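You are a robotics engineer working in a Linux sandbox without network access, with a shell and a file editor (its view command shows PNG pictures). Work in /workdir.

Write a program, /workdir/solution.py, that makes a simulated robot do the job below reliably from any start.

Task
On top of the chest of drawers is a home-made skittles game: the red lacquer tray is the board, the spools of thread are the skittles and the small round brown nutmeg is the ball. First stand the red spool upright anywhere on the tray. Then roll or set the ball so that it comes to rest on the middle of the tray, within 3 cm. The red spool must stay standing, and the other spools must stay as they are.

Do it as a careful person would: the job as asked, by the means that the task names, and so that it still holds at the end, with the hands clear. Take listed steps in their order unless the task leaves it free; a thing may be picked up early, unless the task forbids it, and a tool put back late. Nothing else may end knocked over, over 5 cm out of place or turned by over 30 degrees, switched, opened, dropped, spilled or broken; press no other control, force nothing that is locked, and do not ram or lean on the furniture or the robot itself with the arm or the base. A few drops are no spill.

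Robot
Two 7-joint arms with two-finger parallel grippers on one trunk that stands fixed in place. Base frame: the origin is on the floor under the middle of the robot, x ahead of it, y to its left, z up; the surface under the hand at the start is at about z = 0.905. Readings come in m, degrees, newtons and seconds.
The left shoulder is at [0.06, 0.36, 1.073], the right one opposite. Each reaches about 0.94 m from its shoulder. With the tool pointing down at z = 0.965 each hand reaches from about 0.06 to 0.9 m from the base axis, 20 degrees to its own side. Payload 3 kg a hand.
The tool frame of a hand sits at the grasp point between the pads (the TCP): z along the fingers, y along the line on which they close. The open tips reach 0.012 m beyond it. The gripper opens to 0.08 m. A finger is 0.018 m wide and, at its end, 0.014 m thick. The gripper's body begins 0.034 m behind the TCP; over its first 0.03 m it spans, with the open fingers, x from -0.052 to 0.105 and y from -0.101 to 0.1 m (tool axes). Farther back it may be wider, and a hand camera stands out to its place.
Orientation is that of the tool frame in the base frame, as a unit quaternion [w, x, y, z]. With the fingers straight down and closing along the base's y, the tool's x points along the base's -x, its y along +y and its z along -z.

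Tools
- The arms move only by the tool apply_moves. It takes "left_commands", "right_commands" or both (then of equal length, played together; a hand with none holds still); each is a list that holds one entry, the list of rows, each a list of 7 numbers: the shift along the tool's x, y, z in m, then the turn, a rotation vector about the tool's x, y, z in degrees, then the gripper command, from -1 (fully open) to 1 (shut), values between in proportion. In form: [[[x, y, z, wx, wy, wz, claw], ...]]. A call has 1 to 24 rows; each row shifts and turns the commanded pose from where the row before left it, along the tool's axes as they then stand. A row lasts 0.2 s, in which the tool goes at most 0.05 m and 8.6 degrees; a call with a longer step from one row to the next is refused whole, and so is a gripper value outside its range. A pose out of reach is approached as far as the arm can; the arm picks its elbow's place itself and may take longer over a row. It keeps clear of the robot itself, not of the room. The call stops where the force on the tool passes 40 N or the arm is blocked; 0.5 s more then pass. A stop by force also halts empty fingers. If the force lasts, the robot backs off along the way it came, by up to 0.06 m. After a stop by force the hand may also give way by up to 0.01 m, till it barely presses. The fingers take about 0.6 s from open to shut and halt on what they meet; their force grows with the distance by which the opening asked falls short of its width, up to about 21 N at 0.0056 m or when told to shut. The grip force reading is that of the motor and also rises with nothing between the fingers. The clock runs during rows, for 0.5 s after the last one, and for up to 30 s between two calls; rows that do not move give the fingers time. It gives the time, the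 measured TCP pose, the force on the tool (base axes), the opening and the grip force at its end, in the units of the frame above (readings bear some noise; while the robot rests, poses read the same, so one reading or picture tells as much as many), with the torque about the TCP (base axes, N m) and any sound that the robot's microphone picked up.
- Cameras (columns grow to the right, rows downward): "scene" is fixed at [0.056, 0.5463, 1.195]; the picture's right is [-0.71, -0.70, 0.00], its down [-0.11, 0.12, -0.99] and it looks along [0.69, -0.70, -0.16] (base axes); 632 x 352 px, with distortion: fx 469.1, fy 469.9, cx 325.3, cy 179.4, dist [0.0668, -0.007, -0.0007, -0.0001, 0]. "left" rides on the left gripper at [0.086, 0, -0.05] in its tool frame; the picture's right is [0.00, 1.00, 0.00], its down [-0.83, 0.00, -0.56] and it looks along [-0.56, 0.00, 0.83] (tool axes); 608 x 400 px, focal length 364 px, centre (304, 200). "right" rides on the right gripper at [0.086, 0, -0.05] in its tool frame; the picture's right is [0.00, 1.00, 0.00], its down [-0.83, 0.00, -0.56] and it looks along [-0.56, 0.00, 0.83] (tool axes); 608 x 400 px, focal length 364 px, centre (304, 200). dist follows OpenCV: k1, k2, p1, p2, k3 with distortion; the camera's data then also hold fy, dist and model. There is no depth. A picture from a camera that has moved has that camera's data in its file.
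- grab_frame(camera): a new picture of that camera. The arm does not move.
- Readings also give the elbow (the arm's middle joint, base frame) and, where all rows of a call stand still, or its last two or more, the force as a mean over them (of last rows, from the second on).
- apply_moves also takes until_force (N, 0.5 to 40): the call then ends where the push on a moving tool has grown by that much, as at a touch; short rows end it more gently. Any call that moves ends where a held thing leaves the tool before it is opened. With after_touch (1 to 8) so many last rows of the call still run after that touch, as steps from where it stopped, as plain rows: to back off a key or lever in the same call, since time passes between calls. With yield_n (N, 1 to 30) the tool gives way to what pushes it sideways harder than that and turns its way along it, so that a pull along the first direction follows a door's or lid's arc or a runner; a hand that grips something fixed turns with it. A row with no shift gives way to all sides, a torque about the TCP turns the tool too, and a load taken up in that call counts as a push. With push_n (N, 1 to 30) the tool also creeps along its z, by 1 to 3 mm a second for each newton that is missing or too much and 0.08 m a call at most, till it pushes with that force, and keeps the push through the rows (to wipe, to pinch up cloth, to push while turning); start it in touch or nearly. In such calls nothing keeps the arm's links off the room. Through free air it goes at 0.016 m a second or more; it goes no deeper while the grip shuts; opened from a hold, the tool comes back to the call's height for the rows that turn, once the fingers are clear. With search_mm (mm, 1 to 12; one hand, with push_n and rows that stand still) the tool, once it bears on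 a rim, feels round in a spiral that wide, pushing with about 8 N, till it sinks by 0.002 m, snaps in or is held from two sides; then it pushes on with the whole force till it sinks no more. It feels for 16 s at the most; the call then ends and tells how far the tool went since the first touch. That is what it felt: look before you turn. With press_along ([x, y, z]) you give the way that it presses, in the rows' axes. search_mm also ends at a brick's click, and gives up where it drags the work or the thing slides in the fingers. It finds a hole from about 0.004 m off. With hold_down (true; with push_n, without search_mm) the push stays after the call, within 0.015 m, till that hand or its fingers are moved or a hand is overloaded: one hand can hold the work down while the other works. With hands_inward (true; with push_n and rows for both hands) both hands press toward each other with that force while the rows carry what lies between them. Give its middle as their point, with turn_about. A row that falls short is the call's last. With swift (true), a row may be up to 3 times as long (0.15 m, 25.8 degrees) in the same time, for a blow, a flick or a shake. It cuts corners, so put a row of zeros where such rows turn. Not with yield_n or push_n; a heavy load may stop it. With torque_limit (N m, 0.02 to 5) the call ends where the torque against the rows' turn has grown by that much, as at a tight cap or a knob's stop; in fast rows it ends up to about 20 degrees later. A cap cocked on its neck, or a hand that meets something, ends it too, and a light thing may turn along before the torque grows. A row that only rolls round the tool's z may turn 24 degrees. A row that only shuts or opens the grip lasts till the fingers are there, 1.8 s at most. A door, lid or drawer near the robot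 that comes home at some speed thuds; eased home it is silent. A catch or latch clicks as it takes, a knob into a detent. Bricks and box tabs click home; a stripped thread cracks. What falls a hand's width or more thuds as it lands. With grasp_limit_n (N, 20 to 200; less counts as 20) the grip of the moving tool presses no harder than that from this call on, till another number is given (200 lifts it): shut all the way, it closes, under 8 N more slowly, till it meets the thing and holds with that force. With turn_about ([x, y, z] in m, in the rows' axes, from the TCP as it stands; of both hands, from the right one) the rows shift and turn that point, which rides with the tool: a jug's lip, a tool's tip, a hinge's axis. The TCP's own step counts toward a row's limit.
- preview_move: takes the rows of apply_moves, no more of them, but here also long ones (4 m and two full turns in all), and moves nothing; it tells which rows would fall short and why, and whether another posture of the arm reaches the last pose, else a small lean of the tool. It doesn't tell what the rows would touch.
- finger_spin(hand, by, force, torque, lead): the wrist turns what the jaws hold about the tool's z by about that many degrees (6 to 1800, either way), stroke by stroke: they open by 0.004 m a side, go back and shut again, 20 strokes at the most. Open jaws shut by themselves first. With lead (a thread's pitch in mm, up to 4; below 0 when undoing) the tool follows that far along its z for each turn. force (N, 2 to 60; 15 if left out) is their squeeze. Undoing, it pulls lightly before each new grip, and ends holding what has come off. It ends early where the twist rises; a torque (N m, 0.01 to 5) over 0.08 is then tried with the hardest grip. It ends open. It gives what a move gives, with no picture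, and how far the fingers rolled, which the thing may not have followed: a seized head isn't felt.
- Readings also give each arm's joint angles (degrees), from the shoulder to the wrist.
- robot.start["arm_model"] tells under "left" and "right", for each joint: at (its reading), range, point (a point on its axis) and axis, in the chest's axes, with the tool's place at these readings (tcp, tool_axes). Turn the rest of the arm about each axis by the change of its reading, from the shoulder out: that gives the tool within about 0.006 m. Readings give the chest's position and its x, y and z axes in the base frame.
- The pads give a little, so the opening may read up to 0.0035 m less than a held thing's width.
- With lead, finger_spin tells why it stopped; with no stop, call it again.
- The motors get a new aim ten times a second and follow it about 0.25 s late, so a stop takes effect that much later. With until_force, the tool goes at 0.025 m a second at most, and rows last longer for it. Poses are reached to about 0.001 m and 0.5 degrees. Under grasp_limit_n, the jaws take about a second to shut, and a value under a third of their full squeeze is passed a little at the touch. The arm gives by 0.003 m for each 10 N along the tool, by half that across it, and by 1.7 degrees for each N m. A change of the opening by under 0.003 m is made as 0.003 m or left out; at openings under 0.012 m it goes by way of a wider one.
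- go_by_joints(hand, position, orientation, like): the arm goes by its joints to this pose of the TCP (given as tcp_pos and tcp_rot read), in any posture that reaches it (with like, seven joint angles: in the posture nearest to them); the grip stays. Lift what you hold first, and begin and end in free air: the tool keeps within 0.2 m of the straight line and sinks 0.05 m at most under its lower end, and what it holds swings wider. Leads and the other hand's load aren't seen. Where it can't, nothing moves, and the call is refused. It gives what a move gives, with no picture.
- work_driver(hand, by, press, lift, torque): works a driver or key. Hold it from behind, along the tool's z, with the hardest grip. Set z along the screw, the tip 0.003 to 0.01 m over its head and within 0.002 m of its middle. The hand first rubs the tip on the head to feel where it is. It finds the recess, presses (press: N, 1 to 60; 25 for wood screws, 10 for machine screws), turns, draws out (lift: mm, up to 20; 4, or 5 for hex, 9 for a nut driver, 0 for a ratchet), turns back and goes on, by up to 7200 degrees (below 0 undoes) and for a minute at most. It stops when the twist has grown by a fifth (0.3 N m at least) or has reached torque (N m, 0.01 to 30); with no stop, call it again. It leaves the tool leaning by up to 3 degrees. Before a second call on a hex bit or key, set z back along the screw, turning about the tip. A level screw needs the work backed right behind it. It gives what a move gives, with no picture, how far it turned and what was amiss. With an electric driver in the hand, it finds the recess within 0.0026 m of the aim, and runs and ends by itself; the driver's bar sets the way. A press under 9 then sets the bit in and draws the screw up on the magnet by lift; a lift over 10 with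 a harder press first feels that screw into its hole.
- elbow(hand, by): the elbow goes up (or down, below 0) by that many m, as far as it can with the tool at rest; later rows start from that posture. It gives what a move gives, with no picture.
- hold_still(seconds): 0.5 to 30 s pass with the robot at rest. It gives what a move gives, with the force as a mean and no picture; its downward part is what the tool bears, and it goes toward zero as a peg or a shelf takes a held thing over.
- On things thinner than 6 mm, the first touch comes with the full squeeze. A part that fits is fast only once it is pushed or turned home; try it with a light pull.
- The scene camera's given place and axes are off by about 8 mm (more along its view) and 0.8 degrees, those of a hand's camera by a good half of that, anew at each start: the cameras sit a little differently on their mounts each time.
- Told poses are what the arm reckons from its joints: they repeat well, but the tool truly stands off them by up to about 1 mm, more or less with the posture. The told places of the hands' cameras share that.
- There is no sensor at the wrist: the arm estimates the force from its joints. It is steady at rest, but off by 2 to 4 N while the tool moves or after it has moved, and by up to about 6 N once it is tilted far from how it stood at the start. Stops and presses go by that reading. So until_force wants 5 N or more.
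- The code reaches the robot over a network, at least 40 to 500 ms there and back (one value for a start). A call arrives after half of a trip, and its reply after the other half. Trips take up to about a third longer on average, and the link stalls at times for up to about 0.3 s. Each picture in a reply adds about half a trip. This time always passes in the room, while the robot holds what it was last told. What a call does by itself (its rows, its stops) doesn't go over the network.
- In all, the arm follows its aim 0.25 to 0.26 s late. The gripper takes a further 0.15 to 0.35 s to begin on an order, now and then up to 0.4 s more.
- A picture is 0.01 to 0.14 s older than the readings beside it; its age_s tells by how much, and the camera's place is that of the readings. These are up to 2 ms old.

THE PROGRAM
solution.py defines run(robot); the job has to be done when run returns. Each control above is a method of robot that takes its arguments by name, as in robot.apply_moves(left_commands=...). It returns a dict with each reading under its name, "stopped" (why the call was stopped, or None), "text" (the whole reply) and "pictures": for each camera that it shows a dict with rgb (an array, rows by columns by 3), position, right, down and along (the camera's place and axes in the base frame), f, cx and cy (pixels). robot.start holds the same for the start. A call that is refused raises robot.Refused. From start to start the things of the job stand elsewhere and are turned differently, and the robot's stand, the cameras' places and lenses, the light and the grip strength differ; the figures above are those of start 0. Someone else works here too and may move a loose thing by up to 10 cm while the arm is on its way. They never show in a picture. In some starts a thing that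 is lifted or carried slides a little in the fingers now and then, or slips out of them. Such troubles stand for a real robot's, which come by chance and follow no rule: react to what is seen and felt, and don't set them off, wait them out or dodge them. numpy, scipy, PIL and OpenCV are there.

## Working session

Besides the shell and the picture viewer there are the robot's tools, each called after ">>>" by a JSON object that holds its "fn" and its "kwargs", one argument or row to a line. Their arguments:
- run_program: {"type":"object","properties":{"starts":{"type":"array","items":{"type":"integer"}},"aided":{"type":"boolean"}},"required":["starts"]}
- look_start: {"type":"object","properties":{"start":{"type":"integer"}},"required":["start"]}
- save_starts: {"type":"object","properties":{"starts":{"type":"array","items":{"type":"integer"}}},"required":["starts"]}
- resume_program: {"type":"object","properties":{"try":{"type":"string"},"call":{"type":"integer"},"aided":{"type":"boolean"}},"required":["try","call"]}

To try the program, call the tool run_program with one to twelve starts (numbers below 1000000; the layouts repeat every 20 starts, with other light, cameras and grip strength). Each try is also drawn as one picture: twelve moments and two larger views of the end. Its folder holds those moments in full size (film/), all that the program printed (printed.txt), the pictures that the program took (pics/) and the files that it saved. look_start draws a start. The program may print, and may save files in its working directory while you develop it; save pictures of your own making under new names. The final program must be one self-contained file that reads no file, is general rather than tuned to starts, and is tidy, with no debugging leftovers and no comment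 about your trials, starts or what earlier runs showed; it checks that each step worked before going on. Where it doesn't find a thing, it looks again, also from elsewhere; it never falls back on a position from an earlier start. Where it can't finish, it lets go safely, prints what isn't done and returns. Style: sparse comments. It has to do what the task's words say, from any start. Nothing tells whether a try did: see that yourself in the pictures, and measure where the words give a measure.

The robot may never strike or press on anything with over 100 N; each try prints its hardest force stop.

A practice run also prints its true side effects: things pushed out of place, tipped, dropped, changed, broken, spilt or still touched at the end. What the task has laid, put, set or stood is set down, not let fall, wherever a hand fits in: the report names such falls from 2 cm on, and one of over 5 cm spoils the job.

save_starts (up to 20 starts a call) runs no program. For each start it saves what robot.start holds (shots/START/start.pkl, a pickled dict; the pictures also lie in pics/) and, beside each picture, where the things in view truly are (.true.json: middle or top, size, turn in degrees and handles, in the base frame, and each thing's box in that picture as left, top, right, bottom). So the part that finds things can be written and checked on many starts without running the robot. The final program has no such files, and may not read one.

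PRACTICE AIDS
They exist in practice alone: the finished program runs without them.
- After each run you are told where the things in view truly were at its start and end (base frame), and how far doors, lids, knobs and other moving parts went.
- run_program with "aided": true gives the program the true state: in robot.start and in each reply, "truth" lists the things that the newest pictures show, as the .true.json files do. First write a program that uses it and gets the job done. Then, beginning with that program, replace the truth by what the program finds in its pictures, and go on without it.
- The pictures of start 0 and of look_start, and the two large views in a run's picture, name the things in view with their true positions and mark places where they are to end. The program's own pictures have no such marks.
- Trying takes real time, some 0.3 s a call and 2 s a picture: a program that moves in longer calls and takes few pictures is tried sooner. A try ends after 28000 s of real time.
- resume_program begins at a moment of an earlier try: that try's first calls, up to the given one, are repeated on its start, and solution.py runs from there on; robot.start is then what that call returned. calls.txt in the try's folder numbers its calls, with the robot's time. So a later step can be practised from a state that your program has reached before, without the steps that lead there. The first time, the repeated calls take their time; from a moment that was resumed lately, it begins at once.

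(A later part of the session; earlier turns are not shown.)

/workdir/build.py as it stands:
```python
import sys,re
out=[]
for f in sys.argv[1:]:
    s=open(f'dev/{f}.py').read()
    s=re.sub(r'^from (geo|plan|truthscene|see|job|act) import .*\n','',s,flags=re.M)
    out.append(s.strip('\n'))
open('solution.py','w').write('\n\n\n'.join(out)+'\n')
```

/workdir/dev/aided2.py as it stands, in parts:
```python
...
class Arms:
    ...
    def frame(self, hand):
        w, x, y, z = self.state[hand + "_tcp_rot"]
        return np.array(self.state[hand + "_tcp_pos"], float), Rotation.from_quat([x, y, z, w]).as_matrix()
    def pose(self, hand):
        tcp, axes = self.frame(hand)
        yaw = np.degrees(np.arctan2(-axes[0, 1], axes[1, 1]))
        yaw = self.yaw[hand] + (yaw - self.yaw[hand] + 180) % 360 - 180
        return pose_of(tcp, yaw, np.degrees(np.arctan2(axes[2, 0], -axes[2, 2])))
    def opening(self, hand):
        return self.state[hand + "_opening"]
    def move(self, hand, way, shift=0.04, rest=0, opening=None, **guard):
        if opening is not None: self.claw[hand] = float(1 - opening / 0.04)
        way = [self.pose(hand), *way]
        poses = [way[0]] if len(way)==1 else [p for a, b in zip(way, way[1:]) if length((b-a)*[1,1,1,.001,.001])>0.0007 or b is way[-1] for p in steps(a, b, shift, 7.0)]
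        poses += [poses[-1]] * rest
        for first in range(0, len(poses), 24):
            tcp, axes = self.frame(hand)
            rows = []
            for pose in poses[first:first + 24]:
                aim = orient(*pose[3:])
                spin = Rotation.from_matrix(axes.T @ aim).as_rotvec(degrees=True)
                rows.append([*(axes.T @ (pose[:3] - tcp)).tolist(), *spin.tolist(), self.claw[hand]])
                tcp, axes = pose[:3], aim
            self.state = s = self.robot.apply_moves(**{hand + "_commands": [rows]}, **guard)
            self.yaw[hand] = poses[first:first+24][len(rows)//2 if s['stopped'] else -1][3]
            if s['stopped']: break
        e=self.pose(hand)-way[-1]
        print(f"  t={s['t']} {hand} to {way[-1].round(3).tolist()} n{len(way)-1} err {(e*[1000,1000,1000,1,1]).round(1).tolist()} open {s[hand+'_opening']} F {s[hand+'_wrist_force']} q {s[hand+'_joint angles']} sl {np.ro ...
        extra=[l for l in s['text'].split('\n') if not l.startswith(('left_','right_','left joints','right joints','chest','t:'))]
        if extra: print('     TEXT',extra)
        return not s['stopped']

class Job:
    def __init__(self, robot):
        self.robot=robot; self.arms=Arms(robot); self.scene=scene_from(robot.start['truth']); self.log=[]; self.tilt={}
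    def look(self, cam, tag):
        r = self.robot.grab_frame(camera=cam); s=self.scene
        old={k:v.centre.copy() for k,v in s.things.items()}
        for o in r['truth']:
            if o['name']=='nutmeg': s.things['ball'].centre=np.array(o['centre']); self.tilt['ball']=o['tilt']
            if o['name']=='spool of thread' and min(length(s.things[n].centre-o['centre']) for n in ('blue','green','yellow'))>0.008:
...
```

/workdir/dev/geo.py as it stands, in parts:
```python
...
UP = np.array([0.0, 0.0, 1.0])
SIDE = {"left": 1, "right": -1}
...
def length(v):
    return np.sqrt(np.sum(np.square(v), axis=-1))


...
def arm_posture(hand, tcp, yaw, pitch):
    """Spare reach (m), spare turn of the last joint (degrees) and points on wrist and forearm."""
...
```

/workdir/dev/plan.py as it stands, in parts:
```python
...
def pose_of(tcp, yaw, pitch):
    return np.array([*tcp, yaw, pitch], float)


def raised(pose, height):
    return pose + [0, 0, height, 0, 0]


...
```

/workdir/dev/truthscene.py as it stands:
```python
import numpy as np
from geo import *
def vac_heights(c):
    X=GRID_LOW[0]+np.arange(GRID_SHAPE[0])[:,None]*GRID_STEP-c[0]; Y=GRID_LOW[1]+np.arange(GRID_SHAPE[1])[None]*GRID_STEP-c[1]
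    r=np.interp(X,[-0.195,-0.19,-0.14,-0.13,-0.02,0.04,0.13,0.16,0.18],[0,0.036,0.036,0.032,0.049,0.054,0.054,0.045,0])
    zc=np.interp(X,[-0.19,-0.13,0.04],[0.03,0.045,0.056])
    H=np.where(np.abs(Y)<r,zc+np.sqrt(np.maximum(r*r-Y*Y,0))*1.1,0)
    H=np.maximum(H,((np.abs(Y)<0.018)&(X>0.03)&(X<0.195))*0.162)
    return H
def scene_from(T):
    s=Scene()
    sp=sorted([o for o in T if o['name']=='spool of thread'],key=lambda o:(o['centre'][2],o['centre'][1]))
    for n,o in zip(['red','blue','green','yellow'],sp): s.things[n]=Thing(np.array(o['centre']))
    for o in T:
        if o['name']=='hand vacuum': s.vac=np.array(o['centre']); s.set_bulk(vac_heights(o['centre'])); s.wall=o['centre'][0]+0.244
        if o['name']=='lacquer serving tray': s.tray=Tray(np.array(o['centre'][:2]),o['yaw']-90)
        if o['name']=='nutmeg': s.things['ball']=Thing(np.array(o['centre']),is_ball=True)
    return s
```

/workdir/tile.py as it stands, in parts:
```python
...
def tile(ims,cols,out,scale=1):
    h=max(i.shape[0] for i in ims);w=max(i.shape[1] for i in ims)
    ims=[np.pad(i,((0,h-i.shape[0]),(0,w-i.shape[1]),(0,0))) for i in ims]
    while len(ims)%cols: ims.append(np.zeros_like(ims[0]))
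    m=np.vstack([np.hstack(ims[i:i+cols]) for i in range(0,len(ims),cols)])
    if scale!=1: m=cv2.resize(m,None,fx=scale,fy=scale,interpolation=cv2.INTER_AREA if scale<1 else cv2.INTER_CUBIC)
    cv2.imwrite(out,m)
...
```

>>> {"fn": "run_program", "kwargs": {
  "starts": [0,19,1,2,6,11],
  "aided": true
}}

```text
start 0: the program ran to its end; ended at 81 s after 68 calls; force stops 0; side effects: none; picture: runs/006_start0/film.png
truly, at the start (base frame, m): spool of thread middle [0.568, 0.079, 0.922], turned -120.0 degrees; tray top [0.661, -0.14, 0.91], turned 90.0 degrees; nutmeg middle [0.687, 0.091, 0.916], turned 73.0 degrees; hand vacuum power button middle [0.658, 0.3, 1.057], slid to -0.0 (shut 0.0, open 0.002); hand vacuum middle [0.578, 0.3, 0.98], turned 0.0 degrees; spool of thread middle [0.741, -0.21, 0.927], turned 0.0 degrees; lucky gourd ornament middle [0.72, 0.47, 0.95], turned -90.0 degrees; spool of thread middle [0.741, -0.15, 0.927], turned 0.0 degrees; lacquer serving tray middle [0.661, -0.14, 0.915], turned 90.0 degrees; spool of thread middle [0.741, -0.09, 0.927], turned 0.0 degrees; chest origami drawer middle [0.531, 0.322, 0.779], slid to 0.0 (shut 0.0, open 0.302); pendulum clock door middle [0.691, -0.641, 1.28], turned to 0.0 degrees (shut 0.0, open 100.0)
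truly, at the end (base frame, m): spool of thread middle [0.595, -0.035, 0.927], turned -120.0 degrees; tray top [0.661, -0.14, 0.91], turned 90.0 degrees; nutmeg middle [0.661, -0.141, 0.921], turned 68.0 degrees; hand vacuum power button middle [0.658, 0.3, 1.057], slid to -0.0 (shut 0.0, open 0.002); hand vacuum middle [0.578, 0.3, 0.98], turned 0.0 degrees; pendulum clock door middle [0.691, -0.641, 1.28], turned to 0.0 degrees (shut 0.0, open 100.0); spool of thread middle [0.741, -0.09, 0.927], turned 0.0 degrees; lacquer serving tray middle [0.661, -0.14, 0.915], turned 90.0 degrees
truly, parts that move: hand vacuum power button slides from 0 (shut) to 2 (open) mm: -0 at the start, -0 to -0 on the way, -0 at the end; chest origami drawer slides from 0 (shut) to 302 (open) mm: 0 at the start, 0 to 0 on the way, 0 at the end; pendulum clock door turns from 0 (shut) to 100 (open) degrees: 0 at the start, 0 to 0 on the way, 0 at the end; chest towel drawer slides from 0 (shut) to 302 (open) mm: -0 at the start, -0 to -0 on the way, -0 at the end; pendulum clock winding crank turns from 0 (shut) to 360 (open) degrees: 0 at the start, 0 to 0 on the way, 0 at the end

start 19: the program ran to its end; ended at 114 s after 73 calls; force stops 0; side effects: none; picture: runs/006_start19/film.png
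truly, at the start (base frame, m): spool of thread middle [0.51, 0.195, 0.922], turned 0.0 degrees; tray top [0.53, -0.025, 0.91], turned 90.0 degrees; nutmeg middle [0.42, 0.215, 0.916], turned 0.0 degrees; spool of thread middle [0.61, -0.095, 0.927], turned 0.0 degrees; spool of thread middle [0.61, -0.035, 0.927], turned 0.0 degrees; hand vacuum power button middle [0.608, 0.3, 1.057], slid to -0.0 (shut 0.0, open 0.002); spool of thread middle [0.61, 0.025, 0.927], turned 0.0 degrees; lacquer serving tray middle [0.53, -0.025, 0.915], turned 90.0 degrees; hand vacuum middle [0.528, 0.3, 0.98], turned 0.0 degrees; lucky gourd ornament middle [0.67, 0.47, 0.95], turned -90.0 degrees; chest towel drawer middle [0.481, -0.122, 0.779], slid to -0.0 (shut 0.0, open 0.302); chest origami drawer middle [0.481, 0.322, 0.779], slid to 0.0 (shut 0.0, open 0.302)
truly, at the end (base frame, m): spool of thread middle [0.594, 0.08, 0.927], turned 55.0 degrees; tray top [0.53, -0.025, 0.91], turned 90.0 degrees; nutmeg middle [0.53, -0.024, 0.921], turned 10.0 degrees; spool of thread middle [0.61, -0.035, 0.927], turned 0.0 degrees; spool of thread middle [0.61, 0.025, 0.927], turned 0.0 degrees; lacquer serving tray middle [0.53, -0.025, 0.915], turned 90.0 degrees; spool of thread middle [0.61, -0.095, 0.927], turned 0.0 degrees; hand vacuum power button middle [0.608, 0.3, 1.057], slid to -0.0 (shut 0.0, open 0.002); hand vacuum middle [0.528, 0.3, 0.98], turned 0.0 degrees
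truly, parts that move: hand vacuum power button slides from 0 (shut) to 2 (open) mm: -0 at the start, -0 to -0 on the way, -0 at the end; chest towel drawer slides from 0 (shut) to 302 (open) mm: -0 at the start, -0 to -0 on the way, -0 at the end; chest origami drawer slides from 0 (shut) to 302 (open) mm: 0 at the start, 0 to 0 on the way, 0 at the end; chest shirt drawer slides from 0 (shut) to 302 (open) mm: 0 at the start, 0 to 0 on the way, 0 at the end

start 1: the program crashed; ended at 49 s after 36 calls; force stops 0; side effects: spool is still touched; picture: runs/006_start1/film.png
truly, at the start (base frame, m): spool of thread middle [0.565, 0.03, 0.922], turned -74.0 degrees; tray top [0.58, -0.241, 0.91], turned 90.0 degrees; nutmeg middle [0.609, 0.077, 0.916], turned -125.0 degrees; hand vacuum power button middle [0.658, 0.25, 1.057], slid to -0.0 (shut 0.0, open 0.002); hand vacuum middle [0.578, 0.25, 0.98], turned 0.0 degrees; lacquer serving tray middle [0.58, -0.241, 0.915], turned 90.0 degrees; spool of thread middle [0.66, -0.251, 0.927], turned 0.0 degrees; spool of thread middle [0.66, -0.311, 0.927], turned 0.0 degrees; spool of thread middle [0.66, -0.191, 0.927], turned 0.0 degrees; lucky gourd ornament middle [0.72, 0.42, 0.95], turned -90.0 degrees; chest origami drawer middle [0.531, 0.272, 0.779], slid to 0.0 (shut 0.0, open 0.302)
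truly, at the end (base frame, m): spool of thread middle [0.518, 0.009, 1.233], turned -132.0 degrees; tray top [0.58, -0.241, 0.91], turned 90.0 degrees; nutmeg middle [0.609, 0.077, 0.916], turned -125.0 degrees; hand vacuum power button middle [0.658, 0.25, 1.057], slid to -0.0 (shut 0.0, open 0.002); spool of thread middle [0.66, -0.191, 0.927], turned 0.0 degrees; hand vacuum middle [0.578, 0.25, 0.98], turned 0.0 degrees; lacquer serving tray middle [0.58, -0.241, 0.915], turned 90.0 degrees; spool of thread middle [0.66, -0.251, 0.927], turned 0.0 degrees; spool of thread middle [0.66, -0.311, 0.927], turned 0.0 degrees
truly, parts that move: hand vacuum power button slides from 0 (shut) to 2 (open) mm: -0 at the start, -0 to -0 on the way, -0 at the end; chest origami drawer slides from 0 (shut) to 302 (open) mm: 0 at the start, 0 to 0 on the way, 0 at the end; chest towel drawer slides from 0 (shut) to 302 (open) mm: -0 at the start, -0 to -0 on the way, -0 at the end; chest shirt drawer slides from 0 (shut) to 302 (open) mm: 0 at the start, 0 to 0 on the way, 0 at the end
Traceback (most recent call last):
  File "solution.py", line 442, in run
    try: j.run()
         ~~~~~^^
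  File "solution.py", line 432, in run
    r=self.shift(name)
  File "solution.py", line 397, in shift
    h=p.hand; self.use(h); c0=s.things[name].centre.copy()
              ~~~~~~~~^^^
  File "solution.py", line 390, in use
    if hand!=self.hand: self.travel(self.hand,[0.34,SIDE[self.hand]*0.48,1.26,0,0],0.08,0); self.hand=hand
                        ~~~~~~~~~~~^^^^^^^^^^^^^^^^^^^^^^^^^^^^^^^^^^^^^^^^^^^^^^^^^^^^^^^
  File "solution.py", line 387, in travel
    if way is None: print('NO ROUTE'); raise RuntimeError
                                       ^^^^^^^^^^^^^^^^^^
RuntimeError

start 2: the program ran to its end; ended at 73 s after 51 calls; force stops 0; side effects: none; picture: runs/006_start2/film.png
truly, at the start (base frame, m): spool of thread middle [0.608, 0.109, 0.922], turned -44.0 degrees; tray top [0.58, -0.115, 0.91], turned 90.0 degrees; nutmeg middle [0.563, 0.074, 0.916], turned 94.0 degrees; hand vacuum power button middle [0.658, 0.25, 1.057], slid to -0.0 (shut 0.0, open 0.002); hand vacuum middle [0.578, 0.25, 0.98], turned 0.0 degrees; spool of thread middle [0.66, -0.185, 0.927], turned 0.0 degrees; spool of thread middle [0.66, -0.125, 0.927], turned 0.0 degrees; lacquer serving tray middle [0.58, -0.115, 0.915], turned 90.0 degrees; spool of thread middle [0.66, -0.065, 0.927], turned 0.0 degrees; lucky gourd ornament middle [0.72, 0.42, 0.95], turned -90.0 degrees; chest origami drawer middle [0.531, 0.272, 0.779], slid to 0.0 (shut 0.0, open 0.302); chest towel drawer middle [0.531, -0.172, 0.779], slid to -0.0 (shut 0.0, open 0.302)
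truly, at the end (base frame, m): spool of thread middle [0.645, -0.011, 0.927], turned -134.0 degrees; tray top [0.58, -0.115, 0.91], turned 90.0 degrees; nutmeg middle [0.58, -0.115, 0.921], turned 95.0 degrees; spool of thread middle [0.66, -0.065, 0.927], turned 0.0 degrees; lacquer serving tray middle [0.58, -0.115, 0.915], turned 90.0 degrees; hand vacuum power button middle [0.658, 0.25, 1.057], slid to -0.0 (shut 0.0, open 0.002); spool of thread middle [0.66, -0.125, 0.927], turned 0.0 degrees; spool of thread middle [0.66, -0.185, 0.927], turned 0.0 degrees; hand vacuum middle [0.578, 0.25, 0.98], turned 0.0 degrees
truly, parts that move: hand vacuum power button slides from 0 (shut) to 2 (open) mm: -0 at the start, -0 to -0 on the way, -0 at the end; chest origami drawer slides from 0 (shut) to 302 (open) mm: 0 at the start, 0 to 0 on the way, 0 at the end; chest towel drawer slides from 0 (shut) to 302 (open) mm: -0 at the start, -0 to -0 on the way, -0 at the end; chest sock drawer slides from 0 (shut) to 302 (open) mm: -0 at the start, -0 to -0 on the way, -0 at the end; chest shirt drawer slides from 0 (shut) to 302 (open) mm: 0 at the start, 0 to 0 on the way, 0 at the end

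start 6: the program ran to its end; ended at 66 s after 56 calls; force stops 0; side effects: none; picture: runs/006_start6/film.png
truly, at the start (base frame, m): spool of thread middle [0.545, 0.109, 0.922], turned 138.0 degrees; tray top [0.689, -0.09, 0.91], turned 90.0 degrees; nutmeg middle [0.699, 0.168, 0.916], turned -127.0 degrees; hand vacuum power button middle [0.658, 0.35, 1.057], slid to -0.0 (shut 0.0, open 0.002); hand vacuum middle [0.578, 0.35, 0.98], turned 0.0 degrees; lacquer serving tray middle [0.689, -0.09, 0.915], turned 90.0 degrees; spool of thread middle [0.769, -0.16, 0.927], turned 0.0 degrees; spool of thread middle [0.769, -0.1, 0.927], turned 0.0 degrees; spool of thread middle [0.769, -0.04, 0.927], turned 0.0 degrees; chest origami drawer middle [0.531, 0.372, 0.779], slid to 0.0 (shut 0.0, open 0.302); lucky gourd ornament middle [0.72, 0.52, 0.95], turned -90.0 degrees; chest towel drawer middle [0.531, -0.072, 0.779], slid to -0.0 (shut 0.0, open 0.302)
truly, at the end (base frame, m): spool of thread middle [0.623, 0.015, 0.927], turned 142.0 degrees; tray top [0.689, -0.09, 0.91], turned 90.0 degrees; nutmeg middle [0.689, -0.089, 0.921], turned -127.0 degrees; hand vacuum power button middle [0.658, 0.35, 1.057], slid to -0.0 (shut 0.0, open 0.002); pendulum clock door middle [0.691, -0.591, 1.28], turned to 0.0 degrees (shut 0.0, open 100.0); hand vacuum middle [0.578, 0.35, 0.98], turned 0.0 degrees; lacquer serving tray middle [0.689, -0.09, 0.915], turned 90.0 degrees; spool of thread middle [0.769, -0.04, 0.927], turned 0.0 degrees; spool of thread middle [0.769, -0.1, 0.927], turned 0.0 degrees
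truly, parts that move: hand vacuum power button slides from 0 (shut) to 2 (open) mm: -0 at the start, -0 to -0 on the way, -0 at the end; chest origami drawer slides from 0 (shut) to 302 (open) mm: 0 at the start, 0 to 0 on the way, 0 at the end; chest towel drawer slides from 0 (shut) to 302 (open) mm: -0 at the start, -0 to -0 on the way, -0 at the end; pendulum clock door turns from 0 (shut) to 100 (open) degrees: 0 at the start, 0 to 0 on the way, 0 at the end; chest shirt drawer slides from 0 (shut) to 302 (open) mm: 0 at the start, 0 to 0 on the way, 0 at the end

start 11: the program ran to its end; ended at 66 s after 51 calls; force stops 0; side effects: none; picture: runs/006_start11/film.png
truly, at the start (base frame, m): spool of thread middle [0.535, 0.157, 0.922], turned -138.0 degrees; tray top [0.58, -0.039, 0.91], turned 90.0 degrees; nutmeg middle [0.483, 0.155, 0.916], turned 116.0 degrees; hand vacuum power button middle [0.658, 0.3, 1.057], slid to -0.0 (shut 0.0, open 0.002); hand vacuum middle [0.578, 0.3, 0.98], turned 0.0 degrees; lacquer serving tray middle [0.58, -0.039, 0.915], turned 90.0 degrees; spool of thread middle [0.66, -0.109, 0.927], turned 0.0 degrees; spool of thread middle [0.66, -0.049, 0.927], turned 0.0 degrees; spool of thread middle [0.66, 0.011, 0.927], turned 0.0 degrees; lucky gourd ornament middle [0.72, 0.47, 0.95], turned -90.0 degrees; chest towel drawer middle [0.531, -0.122, 0.779], slid to -0.0 (shut 0.0, open 0.302); chest origami drawer middle [0.531, 0.322, 0.779], slid to 0.0 (shut 0.0, open 0.302)
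truly, at the end (base frame, m): spool of thread middle [0.646, 0.066, 0.927], turned -88.0 degrees; tray top [0.58, -0.039, 0.91], turned 90.0 degrees; nutmeg middle [0.581, -0.038, 0.921], turned 113.0 degrees; lacquer serving tray middle [0.58, -0.039, 0.915], turned 90.0 degrees; spool of thread middle [0.66, -0.049, 0.927], turned 0.0 degrees; spool of thread middle [0.66, 0.011, 0.927], turned 0.0 degrees; spool of thread middle [0.66, -0.109, 0.927], turned 0.0 degrees; hand vacuum power button middle [0.658, 0.3, 1.057], slid to -0.0 (shut 0.0, open 0.002); hand vacuum middle [0.578, 0.3, 0.98], turned 0.0 degrees
truly, parts that move: hand vacuum power button slides from 0 (shut) to 2 (open) mm: -0 at the start, -0 to -0 on the way, -0 at the end; chest towel drawer slides from 0 (shut) to 302 (open) mm: -0 at the start, -0 to -0 on the way, -0 at the end; chest origami drawer slides from 0 (shut) to 302 (open) mm: 0 at the start, 0 to 0 on the way, 0 at the end; chest shirt drawer slides from 0 (shut) to 302 (open) mm: 0 at the start, 0 to 0 on the way, 0 at the end
```

```bash
cd /workdir; grep -hE "MOVED|LOST|RESULT|NO " runs/006_*/dbg.txt; echo; sed -n '/PLAN red/,$p' runs/006_start1/dbg.txt | sed -E 's/ q \[.*//' | cut -c1-260; echo;  grep -h TEXT runs/006_*/dbg.txt | sort | uniq -c | cut -c1-300
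```

```text
LOST ball
RESULT ball off [ 0.    -0.001] red [ 0.595 -0.035  0.927] {'red': 0, 'ball': 0}
MOVED red [0.565 0.03  0.922] [ 0.636 -0.031  0.922]
NO ROUTE
RESULT ball off [0.001 0.001] red [0.646 0.066 0.927] {'red': 0, 'ball': 0}
MOVED red [0.51  0.195 0.922] [0.591 0.177 0.922]
LOST ball
RESULT ball off [0.    0.001] red [0.594 0.08  0.927] {'red': 0, 'ball': 0}
RESULT ball off [0. 0.] red [ 0.645 -0.011  0.927] {'red': 0, 'ball': 0}
MOVED red [0.545 0.109 0.922] [0.508 0.062 0.922]
RESULT ball off [0.    0.001] red [0.623 0.015 0.927] {'red': 0, 'ball': 0}

PLAN red Plan(hand='right', pick=array([0.565, 0.03 , 0.927, 0.   , 0.   ]), opening=0.05, put=array([ 0.515, -0.136,  0.932,  0.   ,  0.   ])) 0.2
  t=21.5 right to [0.565, 0.03, 0.987, 0.0, 0.0] n3 err [-0.2, -0.5, -0.2, -0.1, 0.3] open 0.05 F [-2.3, 1.1, 1.0]
  look red_hover {'red': [0.636, -0.031, 0.922]} {'red': 0, 'ball': 0}
MOVED red [0.565 0.03  0.922] [ 0.636 -0.031  0.922]
  t=24.5 right to [0.52, -0.02, 1.24, 0.0, 15.0] n3 err [-1.1, -1.2, -0.5, 0.1, -0.4] open 0.0799 F [-0.7, 0.7, 2.5]
  look red_overview {} {'red': 0, 'ball': 0}
PLAN red Plan(hand='right', pick=array([ 6.36e-01, -3.10e-02,  9.27e-01,  6.00e+01,  0.00e+00]), opening=0.05, put=array([ 0.515, -0.136,  0.932, 40.   ,  0.   ])) 0.1
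  t=27.9 right to [0.636, -0.031, 0.987, 60.0, 0.0] n3 err [-0.2, 0.0, -0.1, -0.1, 0.1] open 0.05 F [-1.0, 0.0, -0.1]
  look red_hover {} {'red': 0, 'ball': 0}
  t=29.4 right to [0.636, -0.031, 0.957, 60.0, 0.0] n1 err [-0.5, 0.2, 0.3, -0.1, 0.1] open 0.05 F [-0.9, -0.1, 1.1]
  t=31.4 right to [0.636, -0.031, 0.927, 60.0, 0.0] n1 err [-0.7, 0.4, -0.3, 0.2, 0.1] open 0.05 F [-0.7, 0.4, 1.5]
  look red_at {} {'red': 0, 'ball': 0}
  t=33.4 right to [0.635, -0.031, 0.927, 60.158, 0.057] n0 err [0.1, -0.1, 0.2, -0.0, -0.2] open 0.0207 F [-0.7, 0.1, 1.1]
  look red_shut {'red': [0.636, -0.031, 0.923]} {'red': 0, 'ball': 0}
  t=35.1 right to [0.635, -0.031, 0.957, 60.158, -0.099] n1 err [0.8, -0.6, -0.7, 0.0, 0.2] open 0.0207 F [-0.2, 1.4, 2.7]
  look red_lift {'red': [0.636, -0.032, 0.949]} {'red': 1, 'ball': 0}
  t=38.2 right to [0.515, -0.136, 0.952, 40.0, 0.0] n2 err [-0.4, -0.5, -0.0, -0.0, -0.3] open 0.0207 F [-0.1, 1.7, 1.8]
  look red_over {'red': [0.515, -0.137, 0.945]} {'red': 1, 'ball': 0}
  t=41.0 right to [0.515, -0.136, 0.928, 40.0, 0.0] n1 err [0.3, -0.1, 6.0, -0.0, -0.1] open 0.0207 F [0.0, 0.2, 1.7]
     TEXT ["stopped in row 8 (right hand): the force on the tool changed by as much as was asked; the commanded pose now lies on the row's line, as far along as the tool got"]
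  look red_down {'red': [0.515, -0.137, 0.927]} {'red': 0, 'ball': 0}
  t=43.0 right to [0.515, -0.136, 0.934, 39.985, -0.137] n0 err [0.1, 0.1, 0.0, 0.0, 0.2] open 0.0396 F [0.0, 0.3, 2.0]
  look red_let {'red': [0.509, -0.129, 0.927]} {'red': 1, 'ball': 0}
  t=45.1 right to [0.515, -0.136, 0.994, 39.986, 0.108] n1 err [-0.2, 0.0, 0.6, 0.0, 0.0] open 0.0396 F [0.4, 0.0, -1.0]
  look red_after {'red': [0.509, -0.129, 0.988]} {'red': 1, 'ball': 0}
  t=48.1 right to [0.52, -0.02, 1.24, 0.0, 15.0] n3 err [-0.5, 0.1, -0.2, 0.2, -0.1] open 0.0795 F [-1.5, 1.9, 2.0]
  look red_overview {'red': [0.518, 0.009, 1.233]} {'red': 15, 'ball': 0}
PLAN ball Plan(hand='left', pick=array([ 0.609     ,  0.077     ,  0.92063577,  0.        , -8.        ]), opening=0.05, put=array([ 0.58      , -0.241     ,  0.92563577,  0.        , -8.        ])) 0.2
NO ROUTE

      2      TEXT ["stopped in row 8 (left hand): the force on the tool changed by as much as was asked; the commanded pose now lies on the row's line, as far along as the tool got"]
      3      TEXT ["stopped in row 8 (right hand): the force on the tool changed by as much as was asked; the commanded pose now lies on the row's line, as far along as the tool got"]
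      2      TEXT ["stopped in row 9 (left hand): the force on the tool changed by as much as was asked; the commanded pose now lies on the row's line, as far along as the tool got"]
      4      TEXT ["stopped in row 9 (right hand): the force on the tool changed by as much as was asked; the commanded pose now lies on the row's line, as far along as the tool got"]
      1      TEXT ['stopped in row 1 (left hand): the held thing left the tool; the commanded pose is now the measured one']
      1      TEXT ['stopped in row 9 (right hand): the held thing left the tool; the commanded pose is now the measured one']
```

```bash
cd /workdir; cat > show.py <<'E'
import sys,pickle,cv2,tile
L=pickle.load(open(f'runs/{sys.argv[1]}/log.pkl','rb'))
ims=[]
for t in sys.argv[4:]:
    ls=[L[int(t)]] if t.lstrip('-').isdigit() else [l for l in L if l['tag']==t]
    for l in ls:
        im=l['pic']['rgb'][:,:,::-1].copy(); cv2.putText(im,l['tag'],(3,14),0,0.5,(0,255,255),1); ims.append(im)
tile.tile(ims,int(sys.argv[2]),'pics/t.png',float(sys.argv[3]))
E
python3 show.py 006_start1 2 1 red_at red_shut red_down red_let red_after -1
```

```text
(no output)
```

View /workdir/pics/t.png

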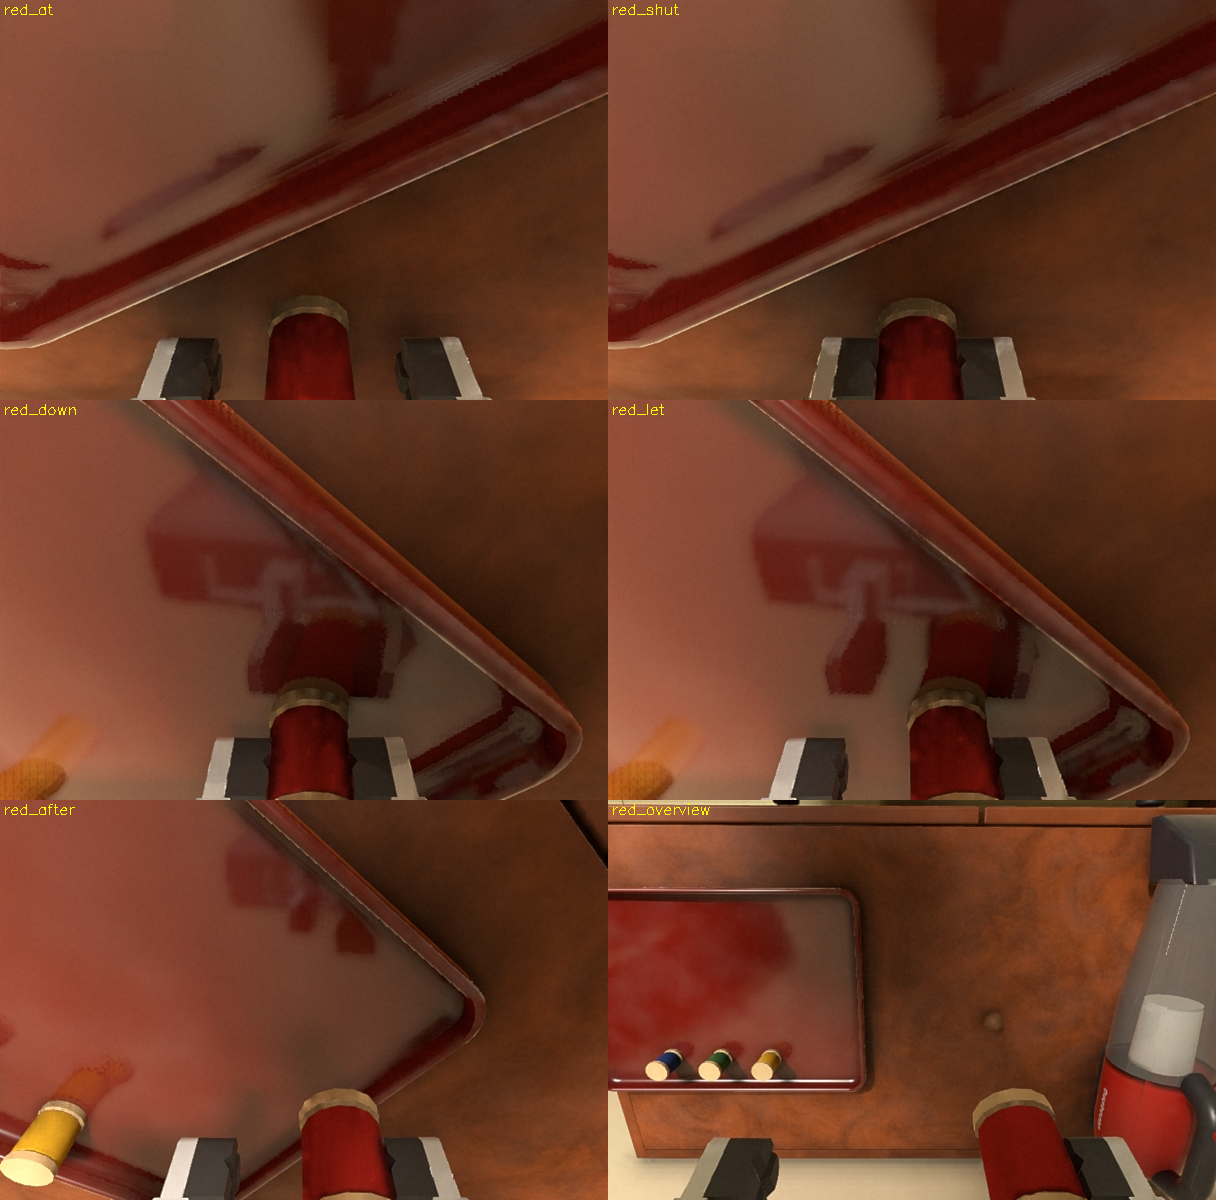

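```bash
cd /workdir; cat > offs.py <<'E'
import sys,pickle,glob,numpy as np
from scipy.spatial.transform import Rotation as Rot
for d in sorted(glob.glob(f'runs/{sys.argv[1]}*')):
    L=pickle.load(open(d+'/log.pkl','rb')); out=[]
    for l in L:
        n,_,t=l['tag'].partition('_')
        if t in('shut','lift','over','down','let','lost'):
            h=l['cam']; s=l['state']; w,x,y,z=s[h+'_tcp_rot']; R=Rot.from_quat([x,y,z,w]).as_matrix()
            o=(R.T@(l['things'][n]-s[h+'_tcp_pos'])*1000).round().astype(int)
            out.append(('\n   '+n+' ' if t=='shut' else '')+f"{t}{o.tolist()}t{l['tilt'].get(n)} o{s[h+'_opening']*1000:.1f}".replace(', ',','))
    print(d,' '.join(out))
E
python3 offs.py 006; grep -h -B3 -A5 LOST runs/006_*/dbg.txt | sed -E 's/ q \[.*//' | cut -c1-200
```

```text
runs/006_start0 
   red shut[-1,-1,5]t0 o20.8 lift[0,-1,5]t0 o20.8 over[0,0,6]t0 o20.8 down[1,-1,5]t0 o20.8 let[1,-1,5]t0 o39.8 
   ball shut[0,0,4]t0 o19.5 lift[3,-4,33]t1 o11.4 lost[4,-3,33]t0 o0.0 lost[4,-3,33]t0 o0.0 
   ball shut[0,0,4]t0 o19.5 lift[1,0,4]t1 o19.5 over[0,-1,4]t0 o19.5 down[0,-1,4]t1 o19.5 let[0,-1,4]t0 o40.3
runs/006_start1 
   red shut[0,-1,4]t0 o20.7 lift[1,0,7]t1 o20.7 over[0,-1,7]t1 o20.7 down[1,0,7]t0 o20.7 let[0,9,7]t1 o39.6
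runs/006_start11 
   red shut[0,0,5]t0 o20.9 lift[0,0,5]t0 o20.9 over[1,0,5]t1 o20.9 down[0,0,5]t0 o20.9 let[0,0,5]t0 o39.8 
   ball shut[-1,-1,4]t0 o19.4 lift[-1,0,3]t1 o19.4 over[-1,0,4]t1 o19.4 down[0,0,4]t1 o19.4 let[0,0,4]t0 o40.3
runs/006_start19 
   red shut[0,0,5]t0 o20.9 lift[1,0,6]t0 o20.9 over[0,0,5]t0 o20.9 down[0,0,5]t0 o20.9 let[0,0,5]t0 o39.9 
   ball shut[1,0,4]t0 o20.6 lift[1,0,5]t0 o20.6 over[-38,19,41]t0 o0.0 lost[-38,19,41]t0 o0.0 lost[-38,19,41]t0 o0.0 
   ball shut[0,0,4]t1 o20.7 lift[0,0,4]t1 o20.7 over[0,0,4]t0 o20.7 down[-1,0,3]t0 o20.7 let[-1,0,3]t0 o39.8
runs/006_start2 
   red shut[-1,0,5]t0 o20.9 lift[-1,0,5]t1 o20.9 over[-1,0,5]t0 o20.9 down[0,-1,5]t0 o20.9 let[0,-1,5]t0 o39.9 
   ball shut[0,0,3]t0 o20.9 lift[0,0,4]t0 o20.9 over[0,0,3]t0 o20.9 down[0,0,3]t0 o20.9 let[0,0,3]t0 o39.9
runs/006_start6 
   red shut[1,0,5]t0 o20.9 lift[1,1,5]t1 o20.9 over[1,0,4]t0 o20.9 down[1,0,5]t0 o20.9 let[1,0,5]t0 o39.9 
   ball shut[0,0,3]t0 o20.7 lift[0,0,3]t0 o20.7 over[0,0,3]t1 o20.7 down[0,0,3]t0 o20.7 let[0,0,3]t0 o39.7
  look ball_shut {} {'red': 0, 'ball': 0}
  t=50.5 left to [0.687, 0.091, 0.95, -0.114, 0.229] n1 err [-0.4, -0.8, -0.5, -0.1, 0.0] open 0.0114 F [1.2, 0.5, -0.8]
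  look ball_lift {'ball': [0.683, 0.087, 0.916]} {'red': 0, 'ball': 1}
LOST ball
  look ball_lost {'ball': [0.683, 0.088, 0.916]} {'red': 0, 'ball': 0}
  look ball_lost {} {'red': 0, 'ball': 0}
  t=55.0 left to [0.687, 0.091, 0.999, -0.115, 0.115] n1 err [0.2, 0.2, -46.4, -0.1, 0.0] open 0.0 F [1.1, 0.4, -1.2]
     TEXT ['stopped in row 1 (left hand): the held thing left the tool; the commanded pose is now the measured one']
  t=57.8 left to [0.52, 0.1, 1.24, 0.0, 15.0] n3 err [0.0, -1.0, -0.3, -0.1, -0.2] open 0.0801 F [0.0, 1.3, -1.4]
--
  t=73.2 right to [0.53, -0.025, 0.946, 80.0, -15.0] n2 err [-39.8, 88.2, 4.5, -0.1, -0.1] open 0.0 F [0.6, 0.0, -0.4]
     TEXT ['stopped in row 9 (right hand): the held thing left the tool; the commanded pose is now the measured one']
  look ball_over {'ball': [0.48, 0.113, 0.921]} {'red': 0, 'ball': 0}
LOST ball
  look ball_lost {} {'red': 0, 'ball': 0}
  look ball_lost {} {'red': 0, 'ball': 0}
  t=79.8 right to [0.49, 0.063, 1.001, 79.927, -14.932] n1 err [-0.2, -0.3, 0.3, -0.1, -0.1] open 0.0 F [0.3, 0.9, 0.2]
  t=83.6 right to [0.52, -0.02, 1.24, 0.0, 15.0] n3 err [0.3, -0.2, -0.4, 0.2, 0.3] open 0.0801 F [0.4, -0.7, 1.0]
  look ball_overview {} {'red': 0, 'ball': 0}
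```

```bash
cd /workdir; tail -12 runs/006_start1/calls.txt; cat > dev/exp1.py <<'E'
def run(robot):
    a=Arms(robot); h='right'; a.yaw[h]=40; a.claw[h]=0.0
    def T(tag):
        r=robot.grab_frame(camera=h)
        o=min([o for o in r['truth'] if o['name']=='spool of thread'],key=lambda o:length(o['centre']-a.pose(h)[:3]))
        print(tag,o['centre'],o['tilt'],((o['centre']-a.frame(h)[0])@a.frame(h)[1]*1000).round())
    T('start')
    p=a.pose(h)
    a.move(h,[raised(p,-0.004)],0.002,rest=1); T('down4')
    a.move(h,[],opening=0.05,rest=2); T('open')
    a.move(h,[raised(p,0.008)],0.004,rest=1); T('up')
E
python3 - <<'E'
s=open('/workdir/dev/aided2.py').read()
open('/workdir/dev/armsdev.py','w').write(s[:s.index('class Job')].replace(" q {s[hand+'_joint angles']} sl {np.round(arm_posture(hand,way[-1][:3],*way[-1][3:])[:2],3)}",""))
E
python3 build.py geo plan armsdev exp1
```

```text
25 35.1 s apply_moves
26 35.3 s grab_frame
27 38.2 s apply_moves
28 38.5 s grab_frame
29 41.0 s apply_moves
30 41.2 s grab_frame
31 43.0 s apply_moves
32 43.2 s grab_frame
33 45.1 s apply_moves
34 45.4 s grab_frame
35 48.1 s apply_moves
36 48.3 s grab_frame
```

>>> {"fn": "resume_program", "kwargs": {
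  "try": "006_start1",
  "call": 31,
  "aided": true
}}

```text
start 1: the program ran to its end; ended at 50 s after 7 calls; force stops 0; side effects: spool is still touched; picture: runs/007_start1/film.png
truly, at the start (base frame, m): spool of thread middle [0.565, 0.03, 0.922], turned -74.0 degrees; tray top [0.58, -0.241, 0.91], turned 90.0 degrees; nutmeg middle [0.609, 0.077, 0.916], turned -125.0 degrees; hand vacuum power button middle [0.658, 0.25, 1.057], slid to -0.0 (shut 0.0, open 0.002); hand vacuum middle [0.578, 0.25, 0.98], turned 0.0 degrees; lacquer serving tray middle [0.58, -0.241, 0.915], turned 90.0 degrees; spool of thread middle [0.66, -0.251, 0.927], turned 0.0 degrees; spool of thread middle [0.66, -0.311, 0.927], turned 0.0 degrees; spool of thread middle [0.66, -0.191, 0.927], turned 0.0 degrees; lucky gourd ornament middle [0.72, 0.42, 0.95], turned -90.0 degrees; chest origami drawer middle [0.531, 0.272, 0.779], slid to 0.0 (shut 0.0, open 0.302)
truly, at the end (base frame, m): spool of thread middle [0.505, -0.127, 0.931], turned -94.0 degrees; tray top [0.58, -0.241, 0.91], turned 90.0 degrees; nutmeg middle [0.609, 0.077, 0.916], turned -125.0 degrees; lacquer serving tray middle [0.58, -0.241, 0.915], turned 90.0 degrees; spool of thread middle [0.66, -0.191, 0.927], turned 0.0 degrees; chest towel drawer middle [0.531, -0.172, 0.779], slid to -0.0 (shut 0.0, open 0.302); spool of thread middle [0.66, -0.251, 0.927], turned 0.0 degrees; spool of thread middle [0.66, -0.311, 0.927], turned 0.0 degrees; chest shirt drawer middle [0.527, -0.173, 0.563], slid to 0.0 (shut 0.0, open 0.302); hand vacuum middle [0.578, 0.25, 0.98], turned 0.0 degrees; hand vacuum power button middle [0.658, 0.25, 1.057], slid to -0.0 (shut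 0.0, open 0.002); chest origami drawer middle [0.531, 0.272, 0.779], slid to 0.0 (shut 0.0, open 0.302)
truly, parts that move: hand vacuum power button slides from 0 (shut) to 2 (open) mm: -0 at the start, -0 to -0 on the way, -0 at the end; chest origami drawer slides from 0 (shut) to 302 (open) mm: 0 at the start, 0 to 0 on the way, 0 at the end; chest towel drawer slides from 0 (shut) to 302 (open) mm: -0 at the start, -0 to -0 on the way, -0 at the end; chest shirt drawer slides from 0 (shut) to 302 (open) mm: 0 at the start, 0 to 0 on the way, 0 at the end
start [0.509, -0.129, 0.927] 1 [0. 9. 7.]
  t=44.9 right to [0.515, -0.136, 0.93, 39.986, 0.108] n1 err [0.5, -0.1, 3.8, 0.1, -0.1] open 0.0396 F [-2.0, -1.5, 11.2]
down4 [0.509, -0.129, 0.927] 0 [ 1. 10.  7.]
  t=47.1 right to [0.516, -0.136, 0.934, 40.133, 0.029] n0 err [0.3, 1.6, 0.0, 0.1, -0.2] open 0.05 F [-0.9, 1.5, 9.9]
open [0.508, -0.126, 0.929] 13 [ 1. 12.  5.]
  t=49.1 right to [0.515, -0.136, 0.942, 39.986, 0.108] n1 err [-0.5, -1.1, -3.7, -0.2, 0.0] open 0.0496 F [-1.3, 0.6, 1.5]
up [0.505, -0.127, 0.932] 1 [ 1. 14.  6.]
```

```bash
cd /workdir; grep -n "" runs/006_start6/dbg.txt | sed -E 's/ q \[.*//' | sed -n '12,42p' | cut -c1-130; sed -n '14,34p' runs/006_start6/calls.txt | tr '\n' ';'
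cat > dev/exp1.py <<'E'
def run(robot):
    import sys
    a=Arms(robot); h=min(SIDE,key=lambda h:a.pose(h)[2]); a.claw[h]=0.0
    out=sys.stdout; sys.stdout=open('dbg.txt','w')
    def T():
        r=robot.grab_frame(camera=h)
        o=min([o for o in r['truth'] if o['name']=='spool of thread'],key=lambda o:length(o['centre']-a.pose(h)[:3]))
        return np.array(o['centre']),o['tilt'],((o['centre']-a.frame(h)[0])@a.frame(h)[1]*1000).round()
    yaw=a.pose(h)[3]
    for off in [0,2,4,5,6,7,8,9,10,12,14,16,18]:
        c,t,_=T()
        a.move(h,[pose_of(c+UP*off/1000,yaw,0)],0.01,rest=1)
        a.move(h,[],opening=0,rest=3); o=a.opening(h); r1=T()
        a.move(h,[],opening=0.04,rest=3); r2=T()
        print(off,o,r1[1:],r2[1:],file=out)
        if abs(r2[2][1])>4: print('STUCK',file=out); break
E
python3 build.py geo plan armsdev exp1
```

```text
12:  t=14.7 right to [0.679, -0.06, 1.17, 90.0, 15.0] n1 err [-0.7, -0.4, 1.2, 0.0, 0.0] open 0.08 F [0.3, 0.3, 0.3]
13:  look R3 {} {'red': 0, 'ball': 0}
14:PLAN red Plan(hand='left', pick=array([0.545, 0.109, 0.927, 0.   , 0.   ]), opening=0.05, put=array([0.624, 0.015, 0.932, 0.   
15:  t=18.6 right to [0.34, -0.48, 1.26, 0.0, 0.0] n3 err [-0.5, 0.6, 0.1, -0.2, -0.0] open 0.08 F [0.1, 0.9, 0.5]
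16:  t=22.1 left to [0.545, 0.109, 0.987, 0.0, 0.0] n3 err [-0.3, 0.3, -0.2, 0.1, 0.0] open 0.05 F [-0.4, -0.2, 0.2]
17:  look red_hover {'red': [0.508, 0.062, 0.922]} {'red': 0, 'ball': 0}
18:MOVED red [0.545 0.109 0.922] [0.508 0.062 0.922]
19:  t=24.7 left to [0.52, 0.1, 1.24, 0.0, 15.0] n3 err [-0.1, -0.5, 0.3, -0.0, 0.1] open 0.08 F [-0.1, 1.3, -0.8]
20:  look red_overview {} {'red': 0, 'ball': 0}
21:PLAN red Plan(hand='left', pick=array([0.508, 0.062, 0.927, 0.   , 0.   ]), opening=0.05, put=array([0.624, 0.015, 0.932, 0.   
22:  t=27.4 left to [0.508, 0.062, 0.987, 0.0, 0.0] n3 err [0.4, -0.9, -0.4, 0.1, -0.2] open 0.05 F [0.4, 0.6, 0.4]
23:  look red_hover {} {'red': 0, 'ball': 0}
24:  t=28.5 left to [0.508, 0.062, 0.957, 0.0, 0.0] n1 err [0.0, 0.1, 0.7, -0.3, 0.0] open 0.05 F [-0.6, 0.2, 0.7]
25:  t=30.3 left to [0.508, 0.062, 0.927, 0.0, 0.0] n1 err [0.4, 0.1, -0.3, -0.0, -0.1] open 0.05 F [-0.2, 0.7, 0.6]
26:  look red_at {} {'red': 0, 'ball': 0}
27:  t=31.9 left to [0.508, 0.062, 0.927, -0.0, -0.115] n0 err [0.1, 0.2, 0.0, 0.0, 0.0] open 0.0209 F [-0.2, 0.7, 0.5]
28:  look red_shut {} {'red': 0, 'ball': 0}
29:  t=33.2 left to [0.508, 0.062, 0.957, -0.0, -0.115] n1 err [0.2, 0.1, -0.2, 0.1, 0.3] open 0.0209 F [0.2, 0.9, -1.7]
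30:  look red_lift {'red': [0.508, 0.063, 0.952]} {'red': 1, 'ball': 0}
31:  t=35.5 left to [0.624, 0.015, 0.952, 0.0, 0.0] n2 err [0.5, -0.4, 0.5, -0.0, -0.1] open 0.0209 F [-0.2, 0.7, 0.0]
32:  look red_over {'red': [0.624, 0.015, 0.948]} {'red': 0, 'ball': 0}
33:  t=38.3 left to [0.624, 0.015, 0.928, 0.0, 0.0] n1 err [-0.5, -0.1, 3.7, -0.0, -0.1] open 0.0209 F [0.4, 0.8, 1.7]
34:     TEXT ["stopped in row 9 (left hand): the force on the tool changed by as much as was asked; the commanded pose now lies on
35:  look red_down {'red': [0.623, 0.015, 0.927]} {'red': 0, 'ball': 0}
36:  t=39.8 left to [0.624, 0.015, 0.932, -0.0, -0.115] n0 err [0.1, -0.1, 0.0, -0.0, 0.2] open 0.0399 F [0.3, 1.2, 0.7]
37:  look red_let {} {'red': 0, 'ball': 0}
38:  t=41.8 left to [0.624, 0.015, 0.992, -0.0, 0.115] n1 err [-1.0, 0.0, 0.1, 0.0, -0.2] open 0.0399 F [0.6, -0.1, -0.2]
39:  look red_after {} {'red': 0, 'ball': 0}
40:  t=44.5 left to [0.52, 0.1, 1.24, 0.0, 15.0] n3 err [0.5, -0.8, 0.2, -0.0, -0.1] open 0.0799 F [-1.1, 0.2, 0.7]
41:  look red_overview {} {'red': 0, 'ball': 0}
42:PLAN ball Plan(hand='left', pick=array([0.699 , 0.168 , 0.9195, 0.    , 0.    ]), opening=0.05, put=array([ 0.689 , -0.09  ,  0
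14 18.6 s apply_moves;15 22.1 s apply_moves;16 22.2 s grab_frame;17 24.7 s apply_moves;18 24.8 s grab_frame;19 27.4 s apply_moves;20 27.5 s grab_frame;21 28.5 s apply_moves;22 30.3 s apply_moves;23 30.4 s grab_frame;24 31.9 s apply_moves;25 31.9 s grab_frame;26 33.2 s apply_moves;27 33.3 s grab_frame;28 35.5 s apply_moves;29 35.6 s grab_frame;30 38.3 s apply_moves;31 38.4 s grab_frame;32 39.8 s apply_moves;33 39.9 s grab_frame;34 41.8 s apply_moves;
```

>>> {"fn": "resume_program", "kwargs": {
  "try": "006_start6",
  "call": 32,
  "aided": true
}}

```text
start 6: the program ran to its end; ended at 95 s after 78 calls; force stops 0; side effects: none; picture: runs/008_start6/film.png
truly, at the start (base frame, m): spool of thread middle [0.545, 0.109, 0.922], turned 138.0 degrees; tray top [0.689, -0.09, 0.91], turned 90.0 degrees; nutmeg middle [0.699, 0.168, 0.916], turned -127.0 degrees; hand vacuum power button middle [0.658, 0.35, 1.057], slid to -0.0 (shut 0.0, open 0.002); hand vacuum middle [0.578, 0.35, 0.98], turned 0.0 degrees; lacquer serving tray middle [0.689, -0.09, 0.915], turned 90.0 degrees; spool of thread middle [0.769, -0.16, 0.927], turned 0.0 degrees; spool of thread middle [0.769, -0.1, 0.927], turned 0.0 degrees; spool of thread middle [0.769, -0.04, 0.927], turned 0.0 degrees; chest origami drawer middle [0.531, 0.372, 0.779], slid to 0.0 (shut 0.0, open 0.302); lucky gourd ornament middle [0.72, 0.52, 0.95], turned -90.0 degrees; chest towel drawer middle [0.531, -0.072, 0.779], slid to -0.0 (shut 0.0, open 0.302)
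truly, at the end (base frame, m): spool of thread middle [0.622, 0.017, 0.927], turned 141.0 degrees; tray top [0.689, -0.09, 0.91], turned 90.0 degrees; nutmeg middle [0.699, 0.168, 0.916], turned -127.0 degrees; lacquer serving tray middle [0.689, -0.09, 0.915], turned 90.0 degrees; spool of thread middle [0.769, -0.04, 0.927], turned 0.0 degrees; spool of thread middle [0.769, -0.1, 0.927], turned 0.0 degrees; chest towel drawer middle [0.531, -0.072, 0.779], slid to -0.0 (shut 0.0, open 0.302); hand vacuum middle [0.578, 0.35, 0.98], turned 0.0 degrees; hand vacuum power button middle [0.658, 0.35, 1.057], slid to -0.0 (shut 0.0, open 0.002); pendulum clock door middle [0.691, -0.591, 1.28], turned to 0.0 degrees (shut 0.0, open 100.0); chest origami drawer middle [0.531, 0.372, 0.779], slid to 0.0 (shut 0.0, open 0.302); chest shirt drawer middle [0.527, -0.073, 0.563], slid to 0.0 (shut 0.0, open 0.302)
truly, parts that move: hand vacuum power button slides from 0 (shut) to 2 (open) mm: -0 at the start, -0 to -0 on the way, -0 at the end; chest origami drawer slides from 0 (shut) to 302 (open) mm: 0 at the start, 0 to 0 on the way, 0 at the end; chest towel drawer slides from 0 (shut) to 302 (open) mm: -0 at the start, -0 to -0 on the way, -0 at the end; pendulum clock door turns from 0 (shut) to 100 (open) degrees: 0 at the start, 0 to 0 on the way, 0 at the end; chest shirt drawer slides from 0 (shut) to 302 (open) mm: 0 at the start, 0 to 0 on the way, 0 at the end
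0 0.0209 (1, array([-1.,  1.,  0.])) (0, array([-1.,  1.,  1.]))
2 0.0209 (0, array([ 0., -0.,  1.])) (0, array([ 0., -0.,  1.]))
4 0.0209 (0, array([0., 0., 4.])) (0, array([0., 0., 4.]))
5 0.0209 (1, array([-0.,  0.,  6.])) (0, array([-0.,  0.,  6.]))
6 0.0209 (0, array([0., 1., 6.])) (0, array([0., 1., 5.]))
7 0.0211 (0, array([-0., -0.,  7.])) (0, array([-0., -0.,  7.]))
8 0.0217 (0, array([-0., -0.,  8.])) (0, array([ 1., -0.,  8.]))
9 0.0221 (1, array([-1.,  0.,  9.])) (0, array([-1.,  0.,  9.]))
10 0.0226 (0, array([ 1.,  0., 10.])) (0, array([ 1.,  0., 10.]))
12 0.0215 (0, array([-0.,  0., 12.])) (0, array([-0., -0., 13.]))
14 0.0215 (0, array([-0., -0., 13.])) (0, array([-0., -0., 13.]))
16 0.0218 (0, array([-0., -0., 16.])) (0, array([-0., -0., 16.]))
18 0.0215 (0, array([-0.,  0., 18.])) (0, array([ 1.,  0., 18.]))
```

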